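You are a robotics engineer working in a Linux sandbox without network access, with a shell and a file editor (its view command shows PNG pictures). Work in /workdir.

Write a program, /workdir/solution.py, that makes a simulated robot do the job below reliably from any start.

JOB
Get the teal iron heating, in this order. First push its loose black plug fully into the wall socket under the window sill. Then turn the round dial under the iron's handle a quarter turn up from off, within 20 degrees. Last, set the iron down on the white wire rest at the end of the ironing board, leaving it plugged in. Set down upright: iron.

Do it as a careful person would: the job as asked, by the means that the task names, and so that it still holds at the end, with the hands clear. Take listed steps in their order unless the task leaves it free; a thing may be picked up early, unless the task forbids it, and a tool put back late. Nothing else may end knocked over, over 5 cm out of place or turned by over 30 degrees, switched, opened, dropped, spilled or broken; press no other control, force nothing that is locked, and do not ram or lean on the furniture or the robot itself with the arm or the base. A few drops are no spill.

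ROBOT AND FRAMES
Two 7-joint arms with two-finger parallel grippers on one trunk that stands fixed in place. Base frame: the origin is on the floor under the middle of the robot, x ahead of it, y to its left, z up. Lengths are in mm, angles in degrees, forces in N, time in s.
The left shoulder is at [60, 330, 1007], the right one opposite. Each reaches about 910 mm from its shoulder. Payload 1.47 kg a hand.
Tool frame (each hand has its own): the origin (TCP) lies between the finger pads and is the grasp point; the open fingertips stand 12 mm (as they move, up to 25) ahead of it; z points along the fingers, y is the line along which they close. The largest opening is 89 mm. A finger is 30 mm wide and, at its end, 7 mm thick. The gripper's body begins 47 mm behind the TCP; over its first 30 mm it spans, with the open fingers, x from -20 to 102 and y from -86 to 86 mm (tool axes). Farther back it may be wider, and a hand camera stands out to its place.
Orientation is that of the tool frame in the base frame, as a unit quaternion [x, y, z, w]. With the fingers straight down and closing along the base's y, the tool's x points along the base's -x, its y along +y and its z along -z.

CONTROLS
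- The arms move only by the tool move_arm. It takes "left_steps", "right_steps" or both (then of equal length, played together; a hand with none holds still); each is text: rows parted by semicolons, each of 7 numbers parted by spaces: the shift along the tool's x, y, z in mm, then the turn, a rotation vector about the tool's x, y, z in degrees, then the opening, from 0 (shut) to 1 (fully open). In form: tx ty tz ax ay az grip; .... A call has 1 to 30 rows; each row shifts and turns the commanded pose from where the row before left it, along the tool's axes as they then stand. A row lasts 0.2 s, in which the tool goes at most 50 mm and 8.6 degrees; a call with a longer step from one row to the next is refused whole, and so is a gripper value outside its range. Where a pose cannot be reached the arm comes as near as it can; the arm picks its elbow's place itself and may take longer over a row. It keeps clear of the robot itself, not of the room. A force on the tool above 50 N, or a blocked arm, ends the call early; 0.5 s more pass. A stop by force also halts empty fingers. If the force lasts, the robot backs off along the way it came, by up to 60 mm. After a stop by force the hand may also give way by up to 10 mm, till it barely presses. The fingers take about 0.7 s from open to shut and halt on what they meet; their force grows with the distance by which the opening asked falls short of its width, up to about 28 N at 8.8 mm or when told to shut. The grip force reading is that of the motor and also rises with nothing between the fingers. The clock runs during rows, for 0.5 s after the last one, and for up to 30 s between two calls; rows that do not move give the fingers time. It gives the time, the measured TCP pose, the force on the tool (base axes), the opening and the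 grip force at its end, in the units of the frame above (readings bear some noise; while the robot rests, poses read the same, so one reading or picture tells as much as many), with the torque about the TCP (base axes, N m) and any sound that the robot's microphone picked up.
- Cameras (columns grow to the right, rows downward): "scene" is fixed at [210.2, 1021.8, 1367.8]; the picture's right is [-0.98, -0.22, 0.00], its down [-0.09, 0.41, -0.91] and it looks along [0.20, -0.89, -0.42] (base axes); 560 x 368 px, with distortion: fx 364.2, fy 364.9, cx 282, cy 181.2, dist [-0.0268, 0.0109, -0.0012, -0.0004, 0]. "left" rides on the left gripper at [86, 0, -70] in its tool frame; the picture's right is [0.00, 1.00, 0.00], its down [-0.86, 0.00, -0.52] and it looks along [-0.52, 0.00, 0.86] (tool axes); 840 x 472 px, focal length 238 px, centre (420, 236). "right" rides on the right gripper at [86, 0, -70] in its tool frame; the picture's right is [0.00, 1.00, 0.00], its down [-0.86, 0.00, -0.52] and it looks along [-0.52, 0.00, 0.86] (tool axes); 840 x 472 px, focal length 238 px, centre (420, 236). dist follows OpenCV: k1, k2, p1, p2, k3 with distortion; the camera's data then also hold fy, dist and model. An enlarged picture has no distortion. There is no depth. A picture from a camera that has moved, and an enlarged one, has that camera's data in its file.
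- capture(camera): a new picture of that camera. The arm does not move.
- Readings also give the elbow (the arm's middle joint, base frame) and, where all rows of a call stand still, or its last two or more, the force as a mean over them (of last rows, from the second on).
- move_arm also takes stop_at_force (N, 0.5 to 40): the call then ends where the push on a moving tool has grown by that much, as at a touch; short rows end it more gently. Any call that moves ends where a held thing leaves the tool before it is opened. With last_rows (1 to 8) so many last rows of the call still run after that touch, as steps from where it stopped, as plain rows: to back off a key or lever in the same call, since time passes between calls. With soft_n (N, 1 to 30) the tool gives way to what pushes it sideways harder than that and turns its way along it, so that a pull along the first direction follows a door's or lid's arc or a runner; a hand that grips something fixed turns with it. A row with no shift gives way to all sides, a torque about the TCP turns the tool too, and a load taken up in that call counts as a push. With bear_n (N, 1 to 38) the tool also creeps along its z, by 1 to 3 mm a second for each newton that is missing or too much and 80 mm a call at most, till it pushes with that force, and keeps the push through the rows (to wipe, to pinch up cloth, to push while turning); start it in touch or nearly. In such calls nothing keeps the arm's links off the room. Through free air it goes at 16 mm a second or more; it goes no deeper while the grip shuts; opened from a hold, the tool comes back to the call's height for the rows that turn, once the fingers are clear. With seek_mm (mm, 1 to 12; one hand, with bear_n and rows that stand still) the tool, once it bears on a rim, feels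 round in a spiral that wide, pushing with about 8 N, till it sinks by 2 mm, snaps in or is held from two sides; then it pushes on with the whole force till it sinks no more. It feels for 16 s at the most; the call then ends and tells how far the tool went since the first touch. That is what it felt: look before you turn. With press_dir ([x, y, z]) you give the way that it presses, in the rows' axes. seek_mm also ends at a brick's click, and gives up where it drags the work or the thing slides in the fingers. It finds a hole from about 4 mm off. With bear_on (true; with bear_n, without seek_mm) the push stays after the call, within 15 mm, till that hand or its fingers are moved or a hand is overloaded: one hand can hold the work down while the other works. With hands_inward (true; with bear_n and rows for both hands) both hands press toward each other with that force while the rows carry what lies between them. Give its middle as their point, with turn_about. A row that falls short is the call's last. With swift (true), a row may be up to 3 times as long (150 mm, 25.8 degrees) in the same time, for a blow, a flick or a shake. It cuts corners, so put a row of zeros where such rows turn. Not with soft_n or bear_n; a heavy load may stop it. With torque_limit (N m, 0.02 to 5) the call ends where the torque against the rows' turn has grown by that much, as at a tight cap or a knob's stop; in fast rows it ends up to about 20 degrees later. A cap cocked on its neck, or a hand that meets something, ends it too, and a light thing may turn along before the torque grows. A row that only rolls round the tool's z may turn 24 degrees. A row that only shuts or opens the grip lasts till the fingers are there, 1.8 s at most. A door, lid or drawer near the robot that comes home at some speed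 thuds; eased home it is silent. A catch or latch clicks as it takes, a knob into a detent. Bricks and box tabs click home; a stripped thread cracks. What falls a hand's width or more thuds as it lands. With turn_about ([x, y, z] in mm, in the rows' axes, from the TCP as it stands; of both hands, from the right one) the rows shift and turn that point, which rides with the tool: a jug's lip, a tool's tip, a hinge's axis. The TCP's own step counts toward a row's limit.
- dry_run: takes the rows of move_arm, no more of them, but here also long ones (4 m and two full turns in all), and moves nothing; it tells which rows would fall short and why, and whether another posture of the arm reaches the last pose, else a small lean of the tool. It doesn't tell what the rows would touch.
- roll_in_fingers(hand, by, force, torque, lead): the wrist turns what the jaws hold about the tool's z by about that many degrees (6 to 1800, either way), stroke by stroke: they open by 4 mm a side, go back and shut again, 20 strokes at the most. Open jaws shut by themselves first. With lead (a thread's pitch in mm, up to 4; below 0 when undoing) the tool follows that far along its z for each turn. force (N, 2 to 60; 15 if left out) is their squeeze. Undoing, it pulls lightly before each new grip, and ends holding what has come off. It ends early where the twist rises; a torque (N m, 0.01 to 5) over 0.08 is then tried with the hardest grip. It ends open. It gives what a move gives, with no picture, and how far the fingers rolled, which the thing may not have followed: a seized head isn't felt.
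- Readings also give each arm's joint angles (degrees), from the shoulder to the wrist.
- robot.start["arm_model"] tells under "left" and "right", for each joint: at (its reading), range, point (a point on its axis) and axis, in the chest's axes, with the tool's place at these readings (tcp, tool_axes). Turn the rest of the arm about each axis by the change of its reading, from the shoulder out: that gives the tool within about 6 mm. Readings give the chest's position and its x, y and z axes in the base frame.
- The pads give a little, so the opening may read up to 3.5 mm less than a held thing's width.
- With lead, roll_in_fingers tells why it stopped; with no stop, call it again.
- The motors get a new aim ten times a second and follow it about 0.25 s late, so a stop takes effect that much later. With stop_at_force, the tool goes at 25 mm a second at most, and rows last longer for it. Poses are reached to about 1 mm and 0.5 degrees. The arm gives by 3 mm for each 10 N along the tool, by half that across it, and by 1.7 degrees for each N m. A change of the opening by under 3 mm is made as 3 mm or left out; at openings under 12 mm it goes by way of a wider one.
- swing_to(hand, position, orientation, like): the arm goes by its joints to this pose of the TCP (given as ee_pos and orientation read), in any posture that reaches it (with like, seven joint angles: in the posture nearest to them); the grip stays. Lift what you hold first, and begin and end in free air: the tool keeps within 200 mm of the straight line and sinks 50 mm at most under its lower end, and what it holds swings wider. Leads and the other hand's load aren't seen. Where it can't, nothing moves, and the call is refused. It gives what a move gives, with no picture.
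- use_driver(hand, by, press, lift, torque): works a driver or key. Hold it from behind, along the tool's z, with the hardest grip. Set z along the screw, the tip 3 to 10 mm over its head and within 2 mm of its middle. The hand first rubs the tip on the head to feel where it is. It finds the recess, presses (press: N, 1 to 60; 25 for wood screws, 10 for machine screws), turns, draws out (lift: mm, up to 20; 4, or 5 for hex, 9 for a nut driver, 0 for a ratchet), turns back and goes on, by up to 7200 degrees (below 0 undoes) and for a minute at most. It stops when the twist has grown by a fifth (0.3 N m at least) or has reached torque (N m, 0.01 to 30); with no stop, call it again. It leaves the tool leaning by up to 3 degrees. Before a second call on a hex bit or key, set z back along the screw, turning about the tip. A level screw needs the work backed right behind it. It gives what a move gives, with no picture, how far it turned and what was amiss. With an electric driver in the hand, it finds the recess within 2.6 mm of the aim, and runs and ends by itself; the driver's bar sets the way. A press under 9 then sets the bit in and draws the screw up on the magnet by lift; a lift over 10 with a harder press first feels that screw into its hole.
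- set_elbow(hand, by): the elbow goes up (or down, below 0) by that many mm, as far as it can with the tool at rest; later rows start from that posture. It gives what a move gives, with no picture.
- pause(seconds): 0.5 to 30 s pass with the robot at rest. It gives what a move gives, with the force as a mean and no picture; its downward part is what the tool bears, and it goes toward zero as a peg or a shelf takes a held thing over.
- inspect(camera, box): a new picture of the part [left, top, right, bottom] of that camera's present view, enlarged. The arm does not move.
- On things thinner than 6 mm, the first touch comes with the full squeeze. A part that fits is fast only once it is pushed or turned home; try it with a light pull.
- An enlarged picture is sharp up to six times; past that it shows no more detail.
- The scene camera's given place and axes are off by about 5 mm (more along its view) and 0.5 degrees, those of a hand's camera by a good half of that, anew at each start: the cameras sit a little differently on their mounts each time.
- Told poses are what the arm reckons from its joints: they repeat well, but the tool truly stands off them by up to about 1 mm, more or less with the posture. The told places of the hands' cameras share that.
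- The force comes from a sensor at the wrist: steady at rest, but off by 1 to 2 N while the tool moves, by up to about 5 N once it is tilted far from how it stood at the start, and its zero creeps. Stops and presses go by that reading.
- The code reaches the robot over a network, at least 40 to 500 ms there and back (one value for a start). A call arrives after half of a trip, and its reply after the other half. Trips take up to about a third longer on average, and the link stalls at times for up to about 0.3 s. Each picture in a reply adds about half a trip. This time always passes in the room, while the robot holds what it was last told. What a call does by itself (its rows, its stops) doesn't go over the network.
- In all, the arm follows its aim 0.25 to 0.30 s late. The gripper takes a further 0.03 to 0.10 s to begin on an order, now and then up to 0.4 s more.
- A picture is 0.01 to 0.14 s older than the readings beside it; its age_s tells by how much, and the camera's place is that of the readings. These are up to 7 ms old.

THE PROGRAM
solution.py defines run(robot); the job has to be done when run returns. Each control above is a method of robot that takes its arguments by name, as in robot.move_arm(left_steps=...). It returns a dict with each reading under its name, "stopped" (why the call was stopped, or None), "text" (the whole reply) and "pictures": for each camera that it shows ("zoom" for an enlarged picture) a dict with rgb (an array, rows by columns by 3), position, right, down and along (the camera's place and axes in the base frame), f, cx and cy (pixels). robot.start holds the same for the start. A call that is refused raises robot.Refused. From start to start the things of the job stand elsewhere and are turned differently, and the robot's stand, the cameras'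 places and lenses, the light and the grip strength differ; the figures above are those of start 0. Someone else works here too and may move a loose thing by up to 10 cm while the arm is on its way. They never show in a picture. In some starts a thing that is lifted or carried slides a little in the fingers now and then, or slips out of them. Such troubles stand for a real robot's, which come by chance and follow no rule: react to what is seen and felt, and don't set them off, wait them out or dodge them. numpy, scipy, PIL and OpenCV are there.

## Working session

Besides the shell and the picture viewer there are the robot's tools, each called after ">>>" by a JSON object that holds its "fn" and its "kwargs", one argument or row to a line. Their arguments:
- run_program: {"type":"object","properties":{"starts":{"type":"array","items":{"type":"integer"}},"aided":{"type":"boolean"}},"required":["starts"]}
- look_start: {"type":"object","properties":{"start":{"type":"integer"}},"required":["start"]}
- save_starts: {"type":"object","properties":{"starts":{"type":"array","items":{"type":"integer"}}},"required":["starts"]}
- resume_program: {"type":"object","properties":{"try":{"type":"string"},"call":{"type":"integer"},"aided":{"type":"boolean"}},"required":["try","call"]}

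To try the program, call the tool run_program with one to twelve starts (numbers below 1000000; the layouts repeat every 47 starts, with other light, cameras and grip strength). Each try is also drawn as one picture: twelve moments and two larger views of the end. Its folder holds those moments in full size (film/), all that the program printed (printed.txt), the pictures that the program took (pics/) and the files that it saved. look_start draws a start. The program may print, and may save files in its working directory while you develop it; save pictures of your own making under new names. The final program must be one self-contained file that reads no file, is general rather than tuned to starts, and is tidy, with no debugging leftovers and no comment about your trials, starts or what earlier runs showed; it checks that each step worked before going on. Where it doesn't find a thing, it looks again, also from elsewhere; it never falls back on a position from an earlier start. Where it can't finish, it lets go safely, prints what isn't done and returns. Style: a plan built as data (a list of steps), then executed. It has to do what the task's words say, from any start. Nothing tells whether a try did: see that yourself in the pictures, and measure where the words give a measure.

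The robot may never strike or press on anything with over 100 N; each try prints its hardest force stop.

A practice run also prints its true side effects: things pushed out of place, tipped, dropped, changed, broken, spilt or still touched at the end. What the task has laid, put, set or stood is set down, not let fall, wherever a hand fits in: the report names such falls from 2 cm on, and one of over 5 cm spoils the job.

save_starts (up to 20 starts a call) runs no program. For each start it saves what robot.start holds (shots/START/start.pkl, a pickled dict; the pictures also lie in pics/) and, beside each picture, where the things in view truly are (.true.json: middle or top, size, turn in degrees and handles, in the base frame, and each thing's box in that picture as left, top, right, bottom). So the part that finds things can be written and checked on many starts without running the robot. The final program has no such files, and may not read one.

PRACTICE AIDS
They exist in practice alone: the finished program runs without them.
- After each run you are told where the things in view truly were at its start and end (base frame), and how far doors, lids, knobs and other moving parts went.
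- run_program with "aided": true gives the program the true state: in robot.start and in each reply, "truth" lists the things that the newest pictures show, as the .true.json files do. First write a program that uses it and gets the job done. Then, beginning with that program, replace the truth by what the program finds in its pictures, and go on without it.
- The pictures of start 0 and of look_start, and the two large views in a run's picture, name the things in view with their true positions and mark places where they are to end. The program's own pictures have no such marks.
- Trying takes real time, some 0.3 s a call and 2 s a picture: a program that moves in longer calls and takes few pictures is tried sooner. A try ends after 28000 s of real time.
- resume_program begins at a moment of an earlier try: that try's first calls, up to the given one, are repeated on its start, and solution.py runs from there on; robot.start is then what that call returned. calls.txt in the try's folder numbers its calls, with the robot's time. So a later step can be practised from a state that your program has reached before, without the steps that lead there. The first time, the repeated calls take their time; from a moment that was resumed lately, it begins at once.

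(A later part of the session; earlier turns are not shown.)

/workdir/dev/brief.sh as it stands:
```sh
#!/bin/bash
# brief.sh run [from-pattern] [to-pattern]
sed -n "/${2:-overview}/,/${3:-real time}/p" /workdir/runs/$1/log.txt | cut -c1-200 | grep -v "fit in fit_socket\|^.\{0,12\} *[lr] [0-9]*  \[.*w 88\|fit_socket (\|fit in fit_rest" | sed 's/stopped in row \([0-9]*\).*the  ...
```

>>> {"fn": "run_program", "kwargs": {
  "starts": [26,27,28,29,30,31]
}}

```text
start 26: the program ran to its end; ended at 398 s after 223 calls; force stops 0; side effects: none; picture: runs/044_start26/film.png
truly, at the start (base frame, mm): iron plug middle [563.0, 60.0, 898.0], turned -175.0 degrees; socket middle [909.0, 0.0, 900.0], turned -90.0 degrees; iron heat dial middle [488.0, -205.0, 958.0], turned to 0.0 degrees (shut 0.0, open 270.0); iron middle [493.0, -219.0, 955.0], turned 111.0 degrees; ironing board iron rest top [400.0, 479.0, 860.0], turned -90.0 degrees; red thread reel middle [300.0, 220.0, 899.0], turned 180.0 degrees; ironing board middle [400.0, -80.0, 439.0], turned -90.0 degrees
truly, at the end (base frame, mm): iron plug middle [895.0, 0.0, 900.0], turned -90.0 degrees; socket middle [909.0, 0.0, 900.0], turned -90.0 degrees; iron heat dial middle [391.0, 485.0, 940.0], turned to 90.0 degrees (shut 0.0, open 270.0); iron middle [406.0, 485.0, 937.0], turned 180.0 degrees; ironing board iron rest top [400.0, 479.0, 860.0], turned -90.0 degrees; red thread reel middle [300.0, 220.0, 899.0], turned 180.0 degrees; fuse box lid middle [450.0, -791.0, 1394.0], turned to -0.0 degrees (shut 0.0, open 115.0)
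truly, parts that move: iron heat dial turns from 0 (shut) to 270 (open) degrees: 0 at the start, 0 to 90.3 on the way, 90 at the end; fuse box lid turns from 0 (shut) to 115 (open) degrees: -0 at the start, -0 to -0 on the way, -0 at the end; thread wax drawer slides from 0 (shut) to 120 (open) mm: 0 at the start, 0 to 0 on the way, 0 at the end; thimble drawer slides from 0 (shut) to 120 (open) mm: 0 at the start, 0 to 0 on the way, 0 at the end; coat button drawer slides from 0 (shut) to 120 (open) mm: 0 at the start, 0 to 0 on the way, 0 at the end; marking chalk drawer slides from 0 (shut) to 120 (open) mm: 0 at the start, 0 to 0 on the way, 0 at the end
Done: the iron is plugged in, turned up a quarter turn and on its rest.

start 27: the program ran to its end; ended at 416 s after 221 calls; force stops 0; side effects: none; picture: runs/044_start27/film.png
truly, at the start (base frame, mm): iron plug middle [542.0, 60.0, 900.0], turned -144.0 degrees; socket middle [909.0, 0.0, 900.0], turned -90.0 degrees; iron heat dial middle [476.0, -207.0, 958.0], turned to 0.0 degrees (shut 0.0, open 270.0); iron middle [462.0, -211.0, 955.0], turned 15.0 degrees; ironing board iron rest top [400.0, 479.0, 860.0], turned -90.0 degrees; red thread reel middle [300.0, 220.0, 899.0], turned -180.0 degrees; iron cord middle [278.0, 32.0, 872.0]
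truly, at the end (base frame, mm): iron plug middle [895.0, 0.0, 900.0], turned -89.0 degrees; socket middle [909.0, 0.0, 900.0], turned -90.0 degrees; iron heat dial middle [385.0, 487.0, 940.0], turned to 90.0 degrees (shut 0.0, open 270.0); iron middle [400.0, 488.0, 937.0], turned -179.0 degrees; red thread reel middle [300.0, 220.0, 899.0], turned -180.0 degrees; fuse box lid middle [450.0, -791.0, 1394.0], turned to -0.0 degrees (shut 0.0, open 115.0)
truly, parts that move: iron heat dial turns from 0 (shut) to 270 (open) degrees: 0 at the start, 0 to 90 on the way, 90 at the end; fuse box lid turns from 0 (shut) to 115 (open) degrees: -0 at the start, -0 to -0 on the way, -0 at the end; thread wax drawer slides from 0 (shut) to 120 (open) mm: 0 at the start, 0 to 0 on the way, 0 at the end; thimble drawer slides from 0 (shut) to 120 (open) mm: 0 at the start, 0 to 0 on the way, 0 at the end; coat button drawer slides from 0 (shut) to 120 (open) mm: 0 at the start, 0 to 0 on the way, 0 at the end; marking chalk drawer slides from 0 (shut) to 120 (open) mm: 0 at the start, 0 to 0 on the way, 0 at the end
Done: the iron is plugged in, turned up a quarter turn and on its rest.

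start 28: the program ran to its end; ended at 535 s after 313 calls; force stops 0; side effects: none; picture: runs/044_start28/film.png
truly, at the start (base frame, mm): iron plug middle [537.0, 61.0, 897.0], turned -174.0 degrees; socket middle [909.0, -50.0, 900.0], turned -90.0 degrees; iron heat dial middle [475.0, -186.0, 958.0], turned to 0.0 degrees (shut 0.0, open 270.0); iron middle [481.0, -172.0, 955.0], turned -113.0 degrees; ironing board iron rest top [400.0, 429.0, 860.0], turned -90.0 degrees; red thread reel middle [300.0, 170.0, 899.0], turned -180.0 degrees
truly, at the end (base frame, mm): iron plug middle [895.0, -50.0, 900.0], turned -90.0 degrees; socket middle [909.0, -50.0, 900.0], turned -90.0 degrees; iron heat dial middle [385.0, 434.0, 940.0], turned to 90.0 degrees (shut 0.0, open 270.0); iron middle [400.0, 435.0, 936.0], turned -180.0 degrees; ironing board iron rest top [400.0, 429.0, 860.0], turned -90.0 degrees; red thread reel middle [300.0, 170.0, 899.0], turned 180.0 degrees
truly, parts that move: iron heat dial turns from 0 (shut) to 270 (open) degrees: 0 at the start, 0 to 90 on the way, 90 at the end; thread wax drawer slides from 0 (shut) to 120 (open) mm: 0 at the start, 0 to 0 on the way, 0 at the end; thimble drawer slides from 0 (shut) to 120 (open) mm: 0 at the start, 0 to 0 on the way, 0 at the end; coat button drawer slides from 0 (shut) to 120 (open) mm: 0 at the start, 0 to 0 on the way, 0 at the end; marking chalk drawer slides from 0 (shut) to 120 (open) mm: 0 at the start, 0 to 0 on the way, 0 at the end; belt buckle drawer slides from 0 (shut) to 120 (open) mm: 0 at the start, 0 to 0 on the way, 0 at the end
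Done: the iron is plugged in, turned up a quarter turn and on its rest.

start 29: the program ran to its end; ended at 414 s after 257 calls; force stops 0; side effects: none; picture: runs/044_start29/film.png
truly, at the start (base frame, mm): iron plug middle [525.0, 52.0, 900.0], turned 143.0 degrees; socket middle [909.0, -50.0, 900.0], turned -90.0 degrees; iron heat dial middle [491.0, -164.0, 958.0], turned to 0.0 degrees (shut 0.0, open 270.0); iron middle [488.0, -178.0, 955.0], turned 78.0 degrees; ironing board iron rest top [400.0, 429.0, 860.0], turned -90.0 degrees; red thread reel middle [300.0, 170.0, 899.0], turned 180.0 degrees; ironing board middle [400.0, -130.0, 439.0], turned -90.0 degrees
truly, at the end (base frame, mm): iron plug middle [894.0, -50.0, 900.0], turned -90.0 degrees; socket middle [909.0, -50.0, 900.0], turned -90.0 degrees; iron heat dial middle [383.0, 436.0, 940.0], turned to 90.0 degrees (shut 0.0, open 270.0); iron middle [397.0, 436.0, 936.0], turned -180.0 degrees; ironing board iron rest top [400.0, 429.0, 860.0], turned -90.0 degrees; red thread reel middle [300.0, 170.0, 899.0], turned 180.0 degrees
truly, parts that move: iron heat dial turns from 0 (shut) to 270 (open) degrees: 0 at the start, 0 to 90.9 on the way, 90 at the end; thread wax drawer slides from 0 (shut) to 120 (open) mm: 0 at the start, 0 to 0 on the way, 0 at the end; thimble drawer slides from 0 (shut) to 120 (open) mm: 0 at the start, 0 to 0 on the way, 0 at the end; coat button drawer slides from 0 (shut) to 120 (open) mm: 0 at the start, 0 to 0 on the way, 0 at the end; marking chalk drawer slides from 0 (shut) to 120 (open) mm: 0 at the start, 0 to 0 on the way, 0 at the end
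Done: the iron is plugged in, turned up a quarter turn and on its rest.

start 30: the program ran to its end; ended at 291 s after 175 calls; force stops 0; side effects: none; picture: runs/044_start30/film.png
truly, at the start (base frame, mm): iron plug middle [481.0, 126.0, 900.0], turned 57.0 degrees; socket middle [859.0, 0.0, 900.0], turned -90.0 degrees; iron heat dial middle [441.0, -148.0, 958.0], turned to 0.0 degrees (shut 0.0, open 270.0); iron middle [434.0, -135.0, 955.0], turned -61.0 degrees; ironing board iron rest top [350.0, 479.0, 860.0], turned -90.0 degrees; red thread reel middle [250.0, 220.0, 899.0], turned 180.0 degrees
truly, at the end (base frame, mm): iron plug middle [845.0, 0.0, 900.0], turned -90.0 degrees; socket middle [859.0, 0.0, 900.0], turned -90.0 degrees; iron heat dial middle [337.0, 487.0, 940.0], turned to 90.0 degrees (shut 0.0, open 270.0); iron middle [352.0, 487.0, 936.0], turned -180.0 degrees; fuse box lid middle [400.0, -791.0, 1394.0], turned to -0.0 degrees (shut 0.0, open 115.0); red thread reel middle [250.0, 220.0, 899.0], turned 180.0 degrees
truly, parts that move: iron heat dial turns from 0 (shut) to 270 (open) degrees: 0 at the start, 0 to 90.1 on the way, 90 at the end; fuse box lid turns from 0 (shut) to 115 (open) degrees: -0 at the start, -0 to -0 on the way, -0 at the end; thread wax drawer slides from 0 (shut) to 120 (open) mm: 0 at the start, 0 to 0 on the way, 0 at the end; thimble drawer slides from 0 (shut) to 120 (open) mm: 0 at the start, 0 to 0 on the way, 0 at the end; coat button drawer slides from 0 (shut) to 120 (open) mm: 0 at the start, 0 to 0 on the way, 0 at the end; marking chalk drawer slides from 0 (shut) to 120 (open) mm: 0 at the start, 0 to 0 on the way, 0 at the end; belt buckle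 drawer slides from 0 (shut) to 120 (open) mm: 0 at the start, 0 to 0 on the way, 0 at the end
Done: the iron is plugged in, turned up a quarter turn and on its rest.

start 31: the program ran to its end; ended at 352 s after 178 calls; force stops 0; side effects: none; picture: runs/044_start31/film.png
truly, at the start (base frame, mm): iron plug middle [459.0, 46.0, 900.0], turned -56.0 degrees; socket middle [909.0, 0.0, 900.0], turned -90.0 degrees; iron heat dial middle [417.0, -149.0, 958.0], turned to 0.0 degrees (shut 0.0, open 270.0); iron middle [403.0, -153.0, 955.0], turned 16.0 degrees; ironing board iron rest top [400.0, 479.0, 860.0], turned -90.0 degrees; red thread reel middle [300.0, 220.0, 899.0], turned 180.0 degrees; ironing board middle [400.0, -80.0, 439.0], turned -90.0 degrees
truly, at the end (base frame, mm): iron plug middle [895.0, 0.0, 900.0], turned -91.0 degrees; socket middle [909.0, 0.0, 900.0], turned -90.0 degrees; iron middle [398.0, 478.0, 936.0], turned -180.0 degrees; red thread reel middle [300.0, 227.0, 899.0], turned -158.0 degrees
truly, parts that move: iron heat dial turns from 0 (shut) to 270 (open) degrees: 0 at the start, 0 to 89.9 on the way, 89.9 at the end; thread wax drawer slides from 0 (shut) to 120 (open) mm: 0 at the start, 0 to 0 on the way, 0 at the end; thimble drawer slides from 0 (shut) to 120 (open) mm: 0 at the start, 0 to 0 on the way, 0 at the end
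set the iron on the rest: the iron did not come down where it should
Done: the iron is plugged in, turned up a quarter turn and on its rest.
```

```bash
cd /workdir
dev/brief.sh 044_start31 "locate_plug" | cut -c1-180 | grep -v "^.\{0,12\} *l [16]  \[.*w \(3[89]\|4[0-9]\|50\)\.[0-9]  $" | head -110
```

```text
[20 29] locate_plug 
[20 29] overview 
[20 29]   plug_places (v0, v1) -> ([456.3, 43.4, 903.9], [551.3, 387.6, 903.9], [295.9, 194.9, 903.9])  
[22 32]     l 0 {'hand': 'left'} [711.8, 72.4, 1009.6] J [23, 37, 1, 63, -8, 67, -81] F [-0.1, 0.1, 0.0] w 88.9  
[34 50]   fit_plug (v7, v8, v9) -> (P([457.0, 44.5, 907.9] yaw-56.1 tilt18.2), 0.92)  
[34 50] pick_plug left
[38 58]     fit in pick_plug (v10) marks 0.82 moved (0.54, 0.18) P([456.6, 44.2, 907.8] yaw-56.2 tilt18.3)
[38 58] reach_round_plug left
[39 61]     l 2 {'stop_at_force': 8} [457.9, 44.7, 928.7] J [12, 7, 23, 115, 0, 59, 68] F [0.2, 0.1, 0.4] w 48.4  
[39 61] follow_plug left
[41 62]   fit_held_plug v11 -> P([456.8, 44.2, 908.2] yaw-56.0 tilt18.6)  
[43 65]     l 1  [458.0, 44.8, 928.8] J [12, 7, 23, 115, 0, 59, 68] F [0.1, 0.3, 0.4] w 36.1  
[44 69]     l 4 {'stop_at_force': 10.0} [457.7, 44.8, 1008.5] J [12, 4, 23, 106, 2, 72, 68] F [-0.6, 0.5, -1.0] w 36.1  
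[46 70]   fit_held_plug v12 -> P([456.6, 44.2, 987.8] yaw-56.3 tilt18.5)  
[46 70] insert_plug 
[46 70] face_socket left
[48 79]     l 6 {'stop_at_force': 10.0} [490.9, -2.5, 1129.5] J [17, 18, 27, 69, -8, 95, 43] F [-0.3, 0.2, -1.1] w 36.1  
[50 82]     l 0 {'hand': 'left'} [490.2, -1.5, 1128.9] J [43, -6, 2, 108, -28, 57, 57] F [-1.2, -0.1, -1.2] w 36.1  
[52 85]     l 0 {'hand': 'left'} [490.4, -1.8, 1128.7] J [46, -13, 4, 127, -81, 46, 102] F [-1.2, -0.5, -0.7] w 36.1  
[53 98]     l 11 {'stop_at_force': 10.0} [776.2, -0.7, 1035.6] J [33, 36, -8, 80, -87, 22, 102] F [-1.2, -0.5, -0.7] w 36.1  
[53 98] line_up_plug left
[54 104]     l 6 {'stop_at_force': 10.0} [831.8, -0.8, 905.7] J [30, 58, -10, 62, -94, 20, 113] F [-1.5, -0.4, -0.4] w 36.1  
[56 105]   fit_held_plug v13 -> P([851.6, -0.3, 895.9] yaw-89.9 tilt92.1)  
[57 109]     l 1 {'stop_at_force': 10.0} [830.9, -0.9, 908.3] J [29, 57, -8, 62, -90, 20, 107] F [-1.0, -0.4, -0.6] w 36.1  
[59 110]   fit_held_plug v14 -> P([850.9, -0.5, 898.2] yaw-89.8 tilt90.0)  
[59 110] start_pins left
[60 114]     l 2 {'stop_at_force': 10.0} [841.4, -0.3, 908.6] J [28, 59, -7, 58, -87, 20, 103] F [-1.4, -0.4, 0.0] w 36.1  
[61 116]     l 1 {'stop_at_force': 6} [853.0, -0.9, 909.1] J [26, 62, -5, 53, -84, 20, 98] F [-3.2, -0.5, 0.0] w 36.1  STOP 1
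[62 133]     l 3 {'bear_n': 12, 'seek_mm': 6} [860.8, 0.0, 908.9] J [26, 65, -5, 50, -82, 19, 95] F [-11.3, -3.2, 2.0] w 36.1  
[63 134]     l 1 {'stop_at_force': 16} [861.2, 0.0, 909.1] J [25, 65, -5, 49, -81, 19, 94] F [-18.0, -1.3, 2.7] w 36.1  
[63 134] push_home left
[64 136]     l 3  [861.6, 0.1, 909.1] J [25, 65, -5, 49, -81, 19, 94] F [-22.5, 0.1, 3.1] w 36.1  
[65 137]     l 3  [862.5, -0.3, 909.4] J [25, 66, -4, 48, -80, 19, 93] F [-28.0, 1.5, 3.0] w 36.1  
[66 139]     l 3  [866.5, -0.2, 909.2] J [25, 67, -4, 46, -79, 19, 91] F [-20.7, -1.2, 2.0] w 36.1 ['heard: snap'] 
[67 140]     l 3  [866.6, -0.2, 909.2] J [25, 67, -4, 47, -79, 19, 92] F [-12.6, -3.7, 1.6] w 36.1  
[68 142]     l 1  [866.6, -0.2, 909.4] J [25, 67, -4, 47, -79, 19, 92] F [-1.0, -0.5, 0.2] w 51.9  
[69 147]     l 20  [495.8, -0.0, 1128.0] J [47, -12, 3, 126, -78, 45, 99] F [-0.5, -0.7, 0.4] w 51.9  
[71 150]     l 0 {'hand': 'left'} [493.2, -1.3, 1128.5] J [49, -5, -3, 106, -28, 58, 56] F [-0.5, 0.1, 0.3] w 51.9  
[73 152]     l 0 {'hand': 'left'} [490.7, -1.2, 1128.4] J [37, 16, 1, 70, 0, 94, 37] F [-0.2, 0.1, 0.0] w 51.9  
[81 166]   plug_gap (v15, v16) -> (P([897.8, -0.4, 899.1] yaw-89.9 tilt90.0), -0.55)  
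[81 166] locate_iron 
[85 174]     r 0 {'hand': 'right'} [300.8, -428.8, 1246.5] J [-19, -30, -2, 97, -1, 113, -156] F [0.2, 0.3, 0.1] w 88.9  
[91 184]     r 0 {'hand': 'right'} [442.3, 35.1, 1077.8] J [46, 15, 3, 79, -10, 92, -127] F [0.3, 0.1, 0.2] w 88.9  
[95 192]   find_iron (v17, v18) -> P([402.9, -153.0, 878.7] yaw15.0 tilt0.0)  
[95 192]   dial_angle (v17, v18) -> 1.0  
[95 192] reach_over_iron right
[97 196]     r 6  [417.2, -149.1, 1073.6] J [20, -15, 6, 115, 1, 80, 10] F [0.6, 0.3, 0.4] w 52.8  
[99 197]     fit in fit_iron_from_above (v19) marks 0.40 moved (0.92, 0.64) P([402.1, -153.4, 878.6] yaw15.6 tilt0.0)
[100 203]     r 4 {'stop_at_force': 4} [416.1, -149.5, 974.8] J [20, -14, 6, 130, 2, 64, 10] F [-0.4, 0.0, 0.9] w 52.8  STOP 4
[101 204]     r 2  [416.5, -148.7, 977.8] J [22, -14, 5, 129, 1, 64, -1] F [0.3, 0.6, 0.2] w 52.8  
[102 206]     r 1  [416.9, -149.5, 978.6] J [22, -14, 5, 129, 1, 64, -1] F [0.3, -0.6, 3.4] w 40.0  
[103 208]     r 6  [416.8, -149.5, 978.7] J [19, -14, 7, 129, 2, 64, 21] F [-0.5, -0.2, 3.2] w 40.0  
[104 209]     r 1  [416.9, -149.5, 977.5] J [19, -14, 7, 130, 2, 64, 21] F [0.3, 0.0, 0.6] w 50.8  
[105 211]     r 4  [416.4, -149.2, 977.9] J [21, -14, 5, 129, 1, 64, -1] F [0.3, 0.2, 0.4] w 50.8  
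[106 213]     r 1  [416.9, -149.3, 978.7] J [21, -14, 5, 129, 1, 64, -1] F [0.0, -0.1, 3.0] w 40.0  
[107 215]     r 6  [416.8, -149.3, 978.7] J [19, -14, 8, 129, 2, 64, 20] F [0.3, 0.5, 3.3] w 40.0  
[108 216]     r 1  [416.9, -149.5, 977.4] J [19, -14, 8, 130, 2, 64, 21] F [0.3, 0.3, 0.3] w 50.8  
[109 218]     r 4  [416.9, -149.3, 977.8] J [21, -14, 6, 130, 1, 64, -1] F [0.5, 0.4, 0.2] w 50.8  
[110 220]     r 1  [417.2, -149.5, 978.6] J [21, -14, 6, 129, 1, 64, -1] F [3.0, -0.8, 2.7] w 40.0  
[111 222]     r 6  [417.2, -149.5, 978.7] J [18, -14, 8, 129, 2, 64, 21] F [3.3, -0.7, 1.4] w 40.0  
[112 223]     r 1  [416.1, -149.4, 977.6] J [18, -14, 8, 130, 2, 64, 21] F [0.3, 0.1, 0.3] w 51.3  
[113 225]     r 4  [416.2, -149.3, 977.9] J [21, -14, 6, 130, 1, 64, -1] F [0.3, 0.4, 0.3] w 51.3  
[114 227]     r 1  [416.9, -149.5, 978.7] J [21, -14, 6, 129, 1, 65, -1] F [-0.2, -0.7, 3.0] w 40.0  
[115 229]     r 6  [416.9, -149.4, 978.7] J [18, -14, 8, 129, 2, 65, 21] F [-0.6, -0.7, 2.9] w 40.0 ['heard: click'] 
[116 230]     r 1  [416.7, -149.4, 977.7] J [18, -14, 8, 129, 2, 64, 21] F [0.2, 0.1, 0.3] w 50.8  
[117 232]     r 6  [416.5, -149.3, 1073.3] J [19, -15, 7, 115, 2, 80, 10] F [0.6, 0.3, 0.4] w 50.8  
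[117 232] locate_iron 
[125 243]   find_iron (v20, v21) -> P([402.5, -153.1, 878.7] yaw14.9 tilt0.0)  
[125 243]   dial_angle (v20, v21) -> 89.0  
[131 251]   fit_rest (v22) -> P([401.8, -78.9, 878.9] yaw0.2 tilt0.0)  
[131 251] overview 
[139 264]   find_reel (v23, v24) -> [299.5, 221.2, 878.9]  
[139 264] carry_iron left
[139 264] reach_over_iron left
[143 274]     l 25  [414.8, -150.6, 1070.1] J [42, 27, 18, 64, -8, 90, 73] F [-0.2, 0.2, 1.2] w 66.0  
[145 275]     fit in fit_iron_from_above (v25) marks 0.40 moved (0.46, 0.66) P([402.6, -153.5, 878.4] yaw15.6 tilt0.0)
[146 279]     l 3 {'stop_at_force': 6} [412.3, -150.1, 1007.2] J [41, 25, 17, 78, -8, 78, 74] F [-0.4, 0.1, 0.6] w 66.0  
[147 280]     l 1  [412.1, -150.9, 1007.2] J [41, 25, 17, 78, -8, 78, 74] F [1.1, -2.9, 0.5] w 29.3  
[148 282]     l 3  [412.2, -150.4, 1026.1] J [41, 26, 17, 74, -7, 81, 74] F [0.0, -0.2, -11.4] w 29.3  
[149 283]     l 3  [412.3, -150.8, 1025.1] J [41, 26, 17, 74, -7, 81, 74] F [-0.4, 0.0, -11.9] w 29.3  
[150 290]     l 30  [397.7, -160.3, 1025.7] J [26, 30, 42, 74, -19, 83, -59] F [0.2, 0.3, -11.9] w 29.3  
[151 297]     l 30  [486.3, 195.8, 1027.5] J [-28, -9, 43, 114, 6, 72, -167] F [-0.3, -3.4, -0.8] w 29.7  
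[152 301]     l 17  [388.8, 485.0, 1020.6] J [43, -42, -52, 128, -32, 83, -175] F [-0.1, -0.5, -12.0] w 29.7  
[152 301] set_iron_down 
[153 303]     l 2 {'stop_at_force': 7} [389.7, 485.1, 1010.2] J [46, -44, -54, 129, -35, 83, -173] F [-0.9, -0.3, -10.3] w 29.7  STOP 1
[154 306]     l 10 {'bear_n': 13.8} [389.6, 484.6, 1009.8] J [46, -44, -53, 130, -35, 82, -172] F [-0.2, -2.3, 2.4] w 29.7  
[155 308]     l 1  [389.2, 484.8, 1010.1] J [46, -44, -53, 130, -35, 82, -173] F [-0.3, 0.1, 0.4] w 60.1  
[156 310]     l 4  [389.2, 486.2, 1093.5] J [60, -52, -51, 114, -39, 101, -166] F [-0.5, 0.2, 0.3] w 60.1  
[156 310] PRINT set the iron on the rest: the iron did not come down where it should
[156 310] locate_iron 
[162 317]     l 0 {'hand': 'left'} [477.2, 312.0, 1082.8] J [9, -11, -1, 110, -11, 83, -150] F [-0.5, 0.0, 0.7] w 88.9  
[166 325]   find_iron (v26, v27) -> P([399.2, 478.5, 860.2] yaw179.4 tilt0.0)  
[174 343]   plug_gap (v28, v29) -> (P([897.6, -0.3, 899.3] yaw-89.9 tilt90.0), -0.65)  
[176 347]     l 0 {'hand': 'left'} [711.5, 72.3, 1009.6] J [23, 37, 1, 63, -8, 67, -82] F [-0.6, 0.2, 0.4] w 88.9  
[178 352] PRINT Done: the iron is plugged in, turned up a quarter turn and on its rest.
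[178 352] real time 1180
```

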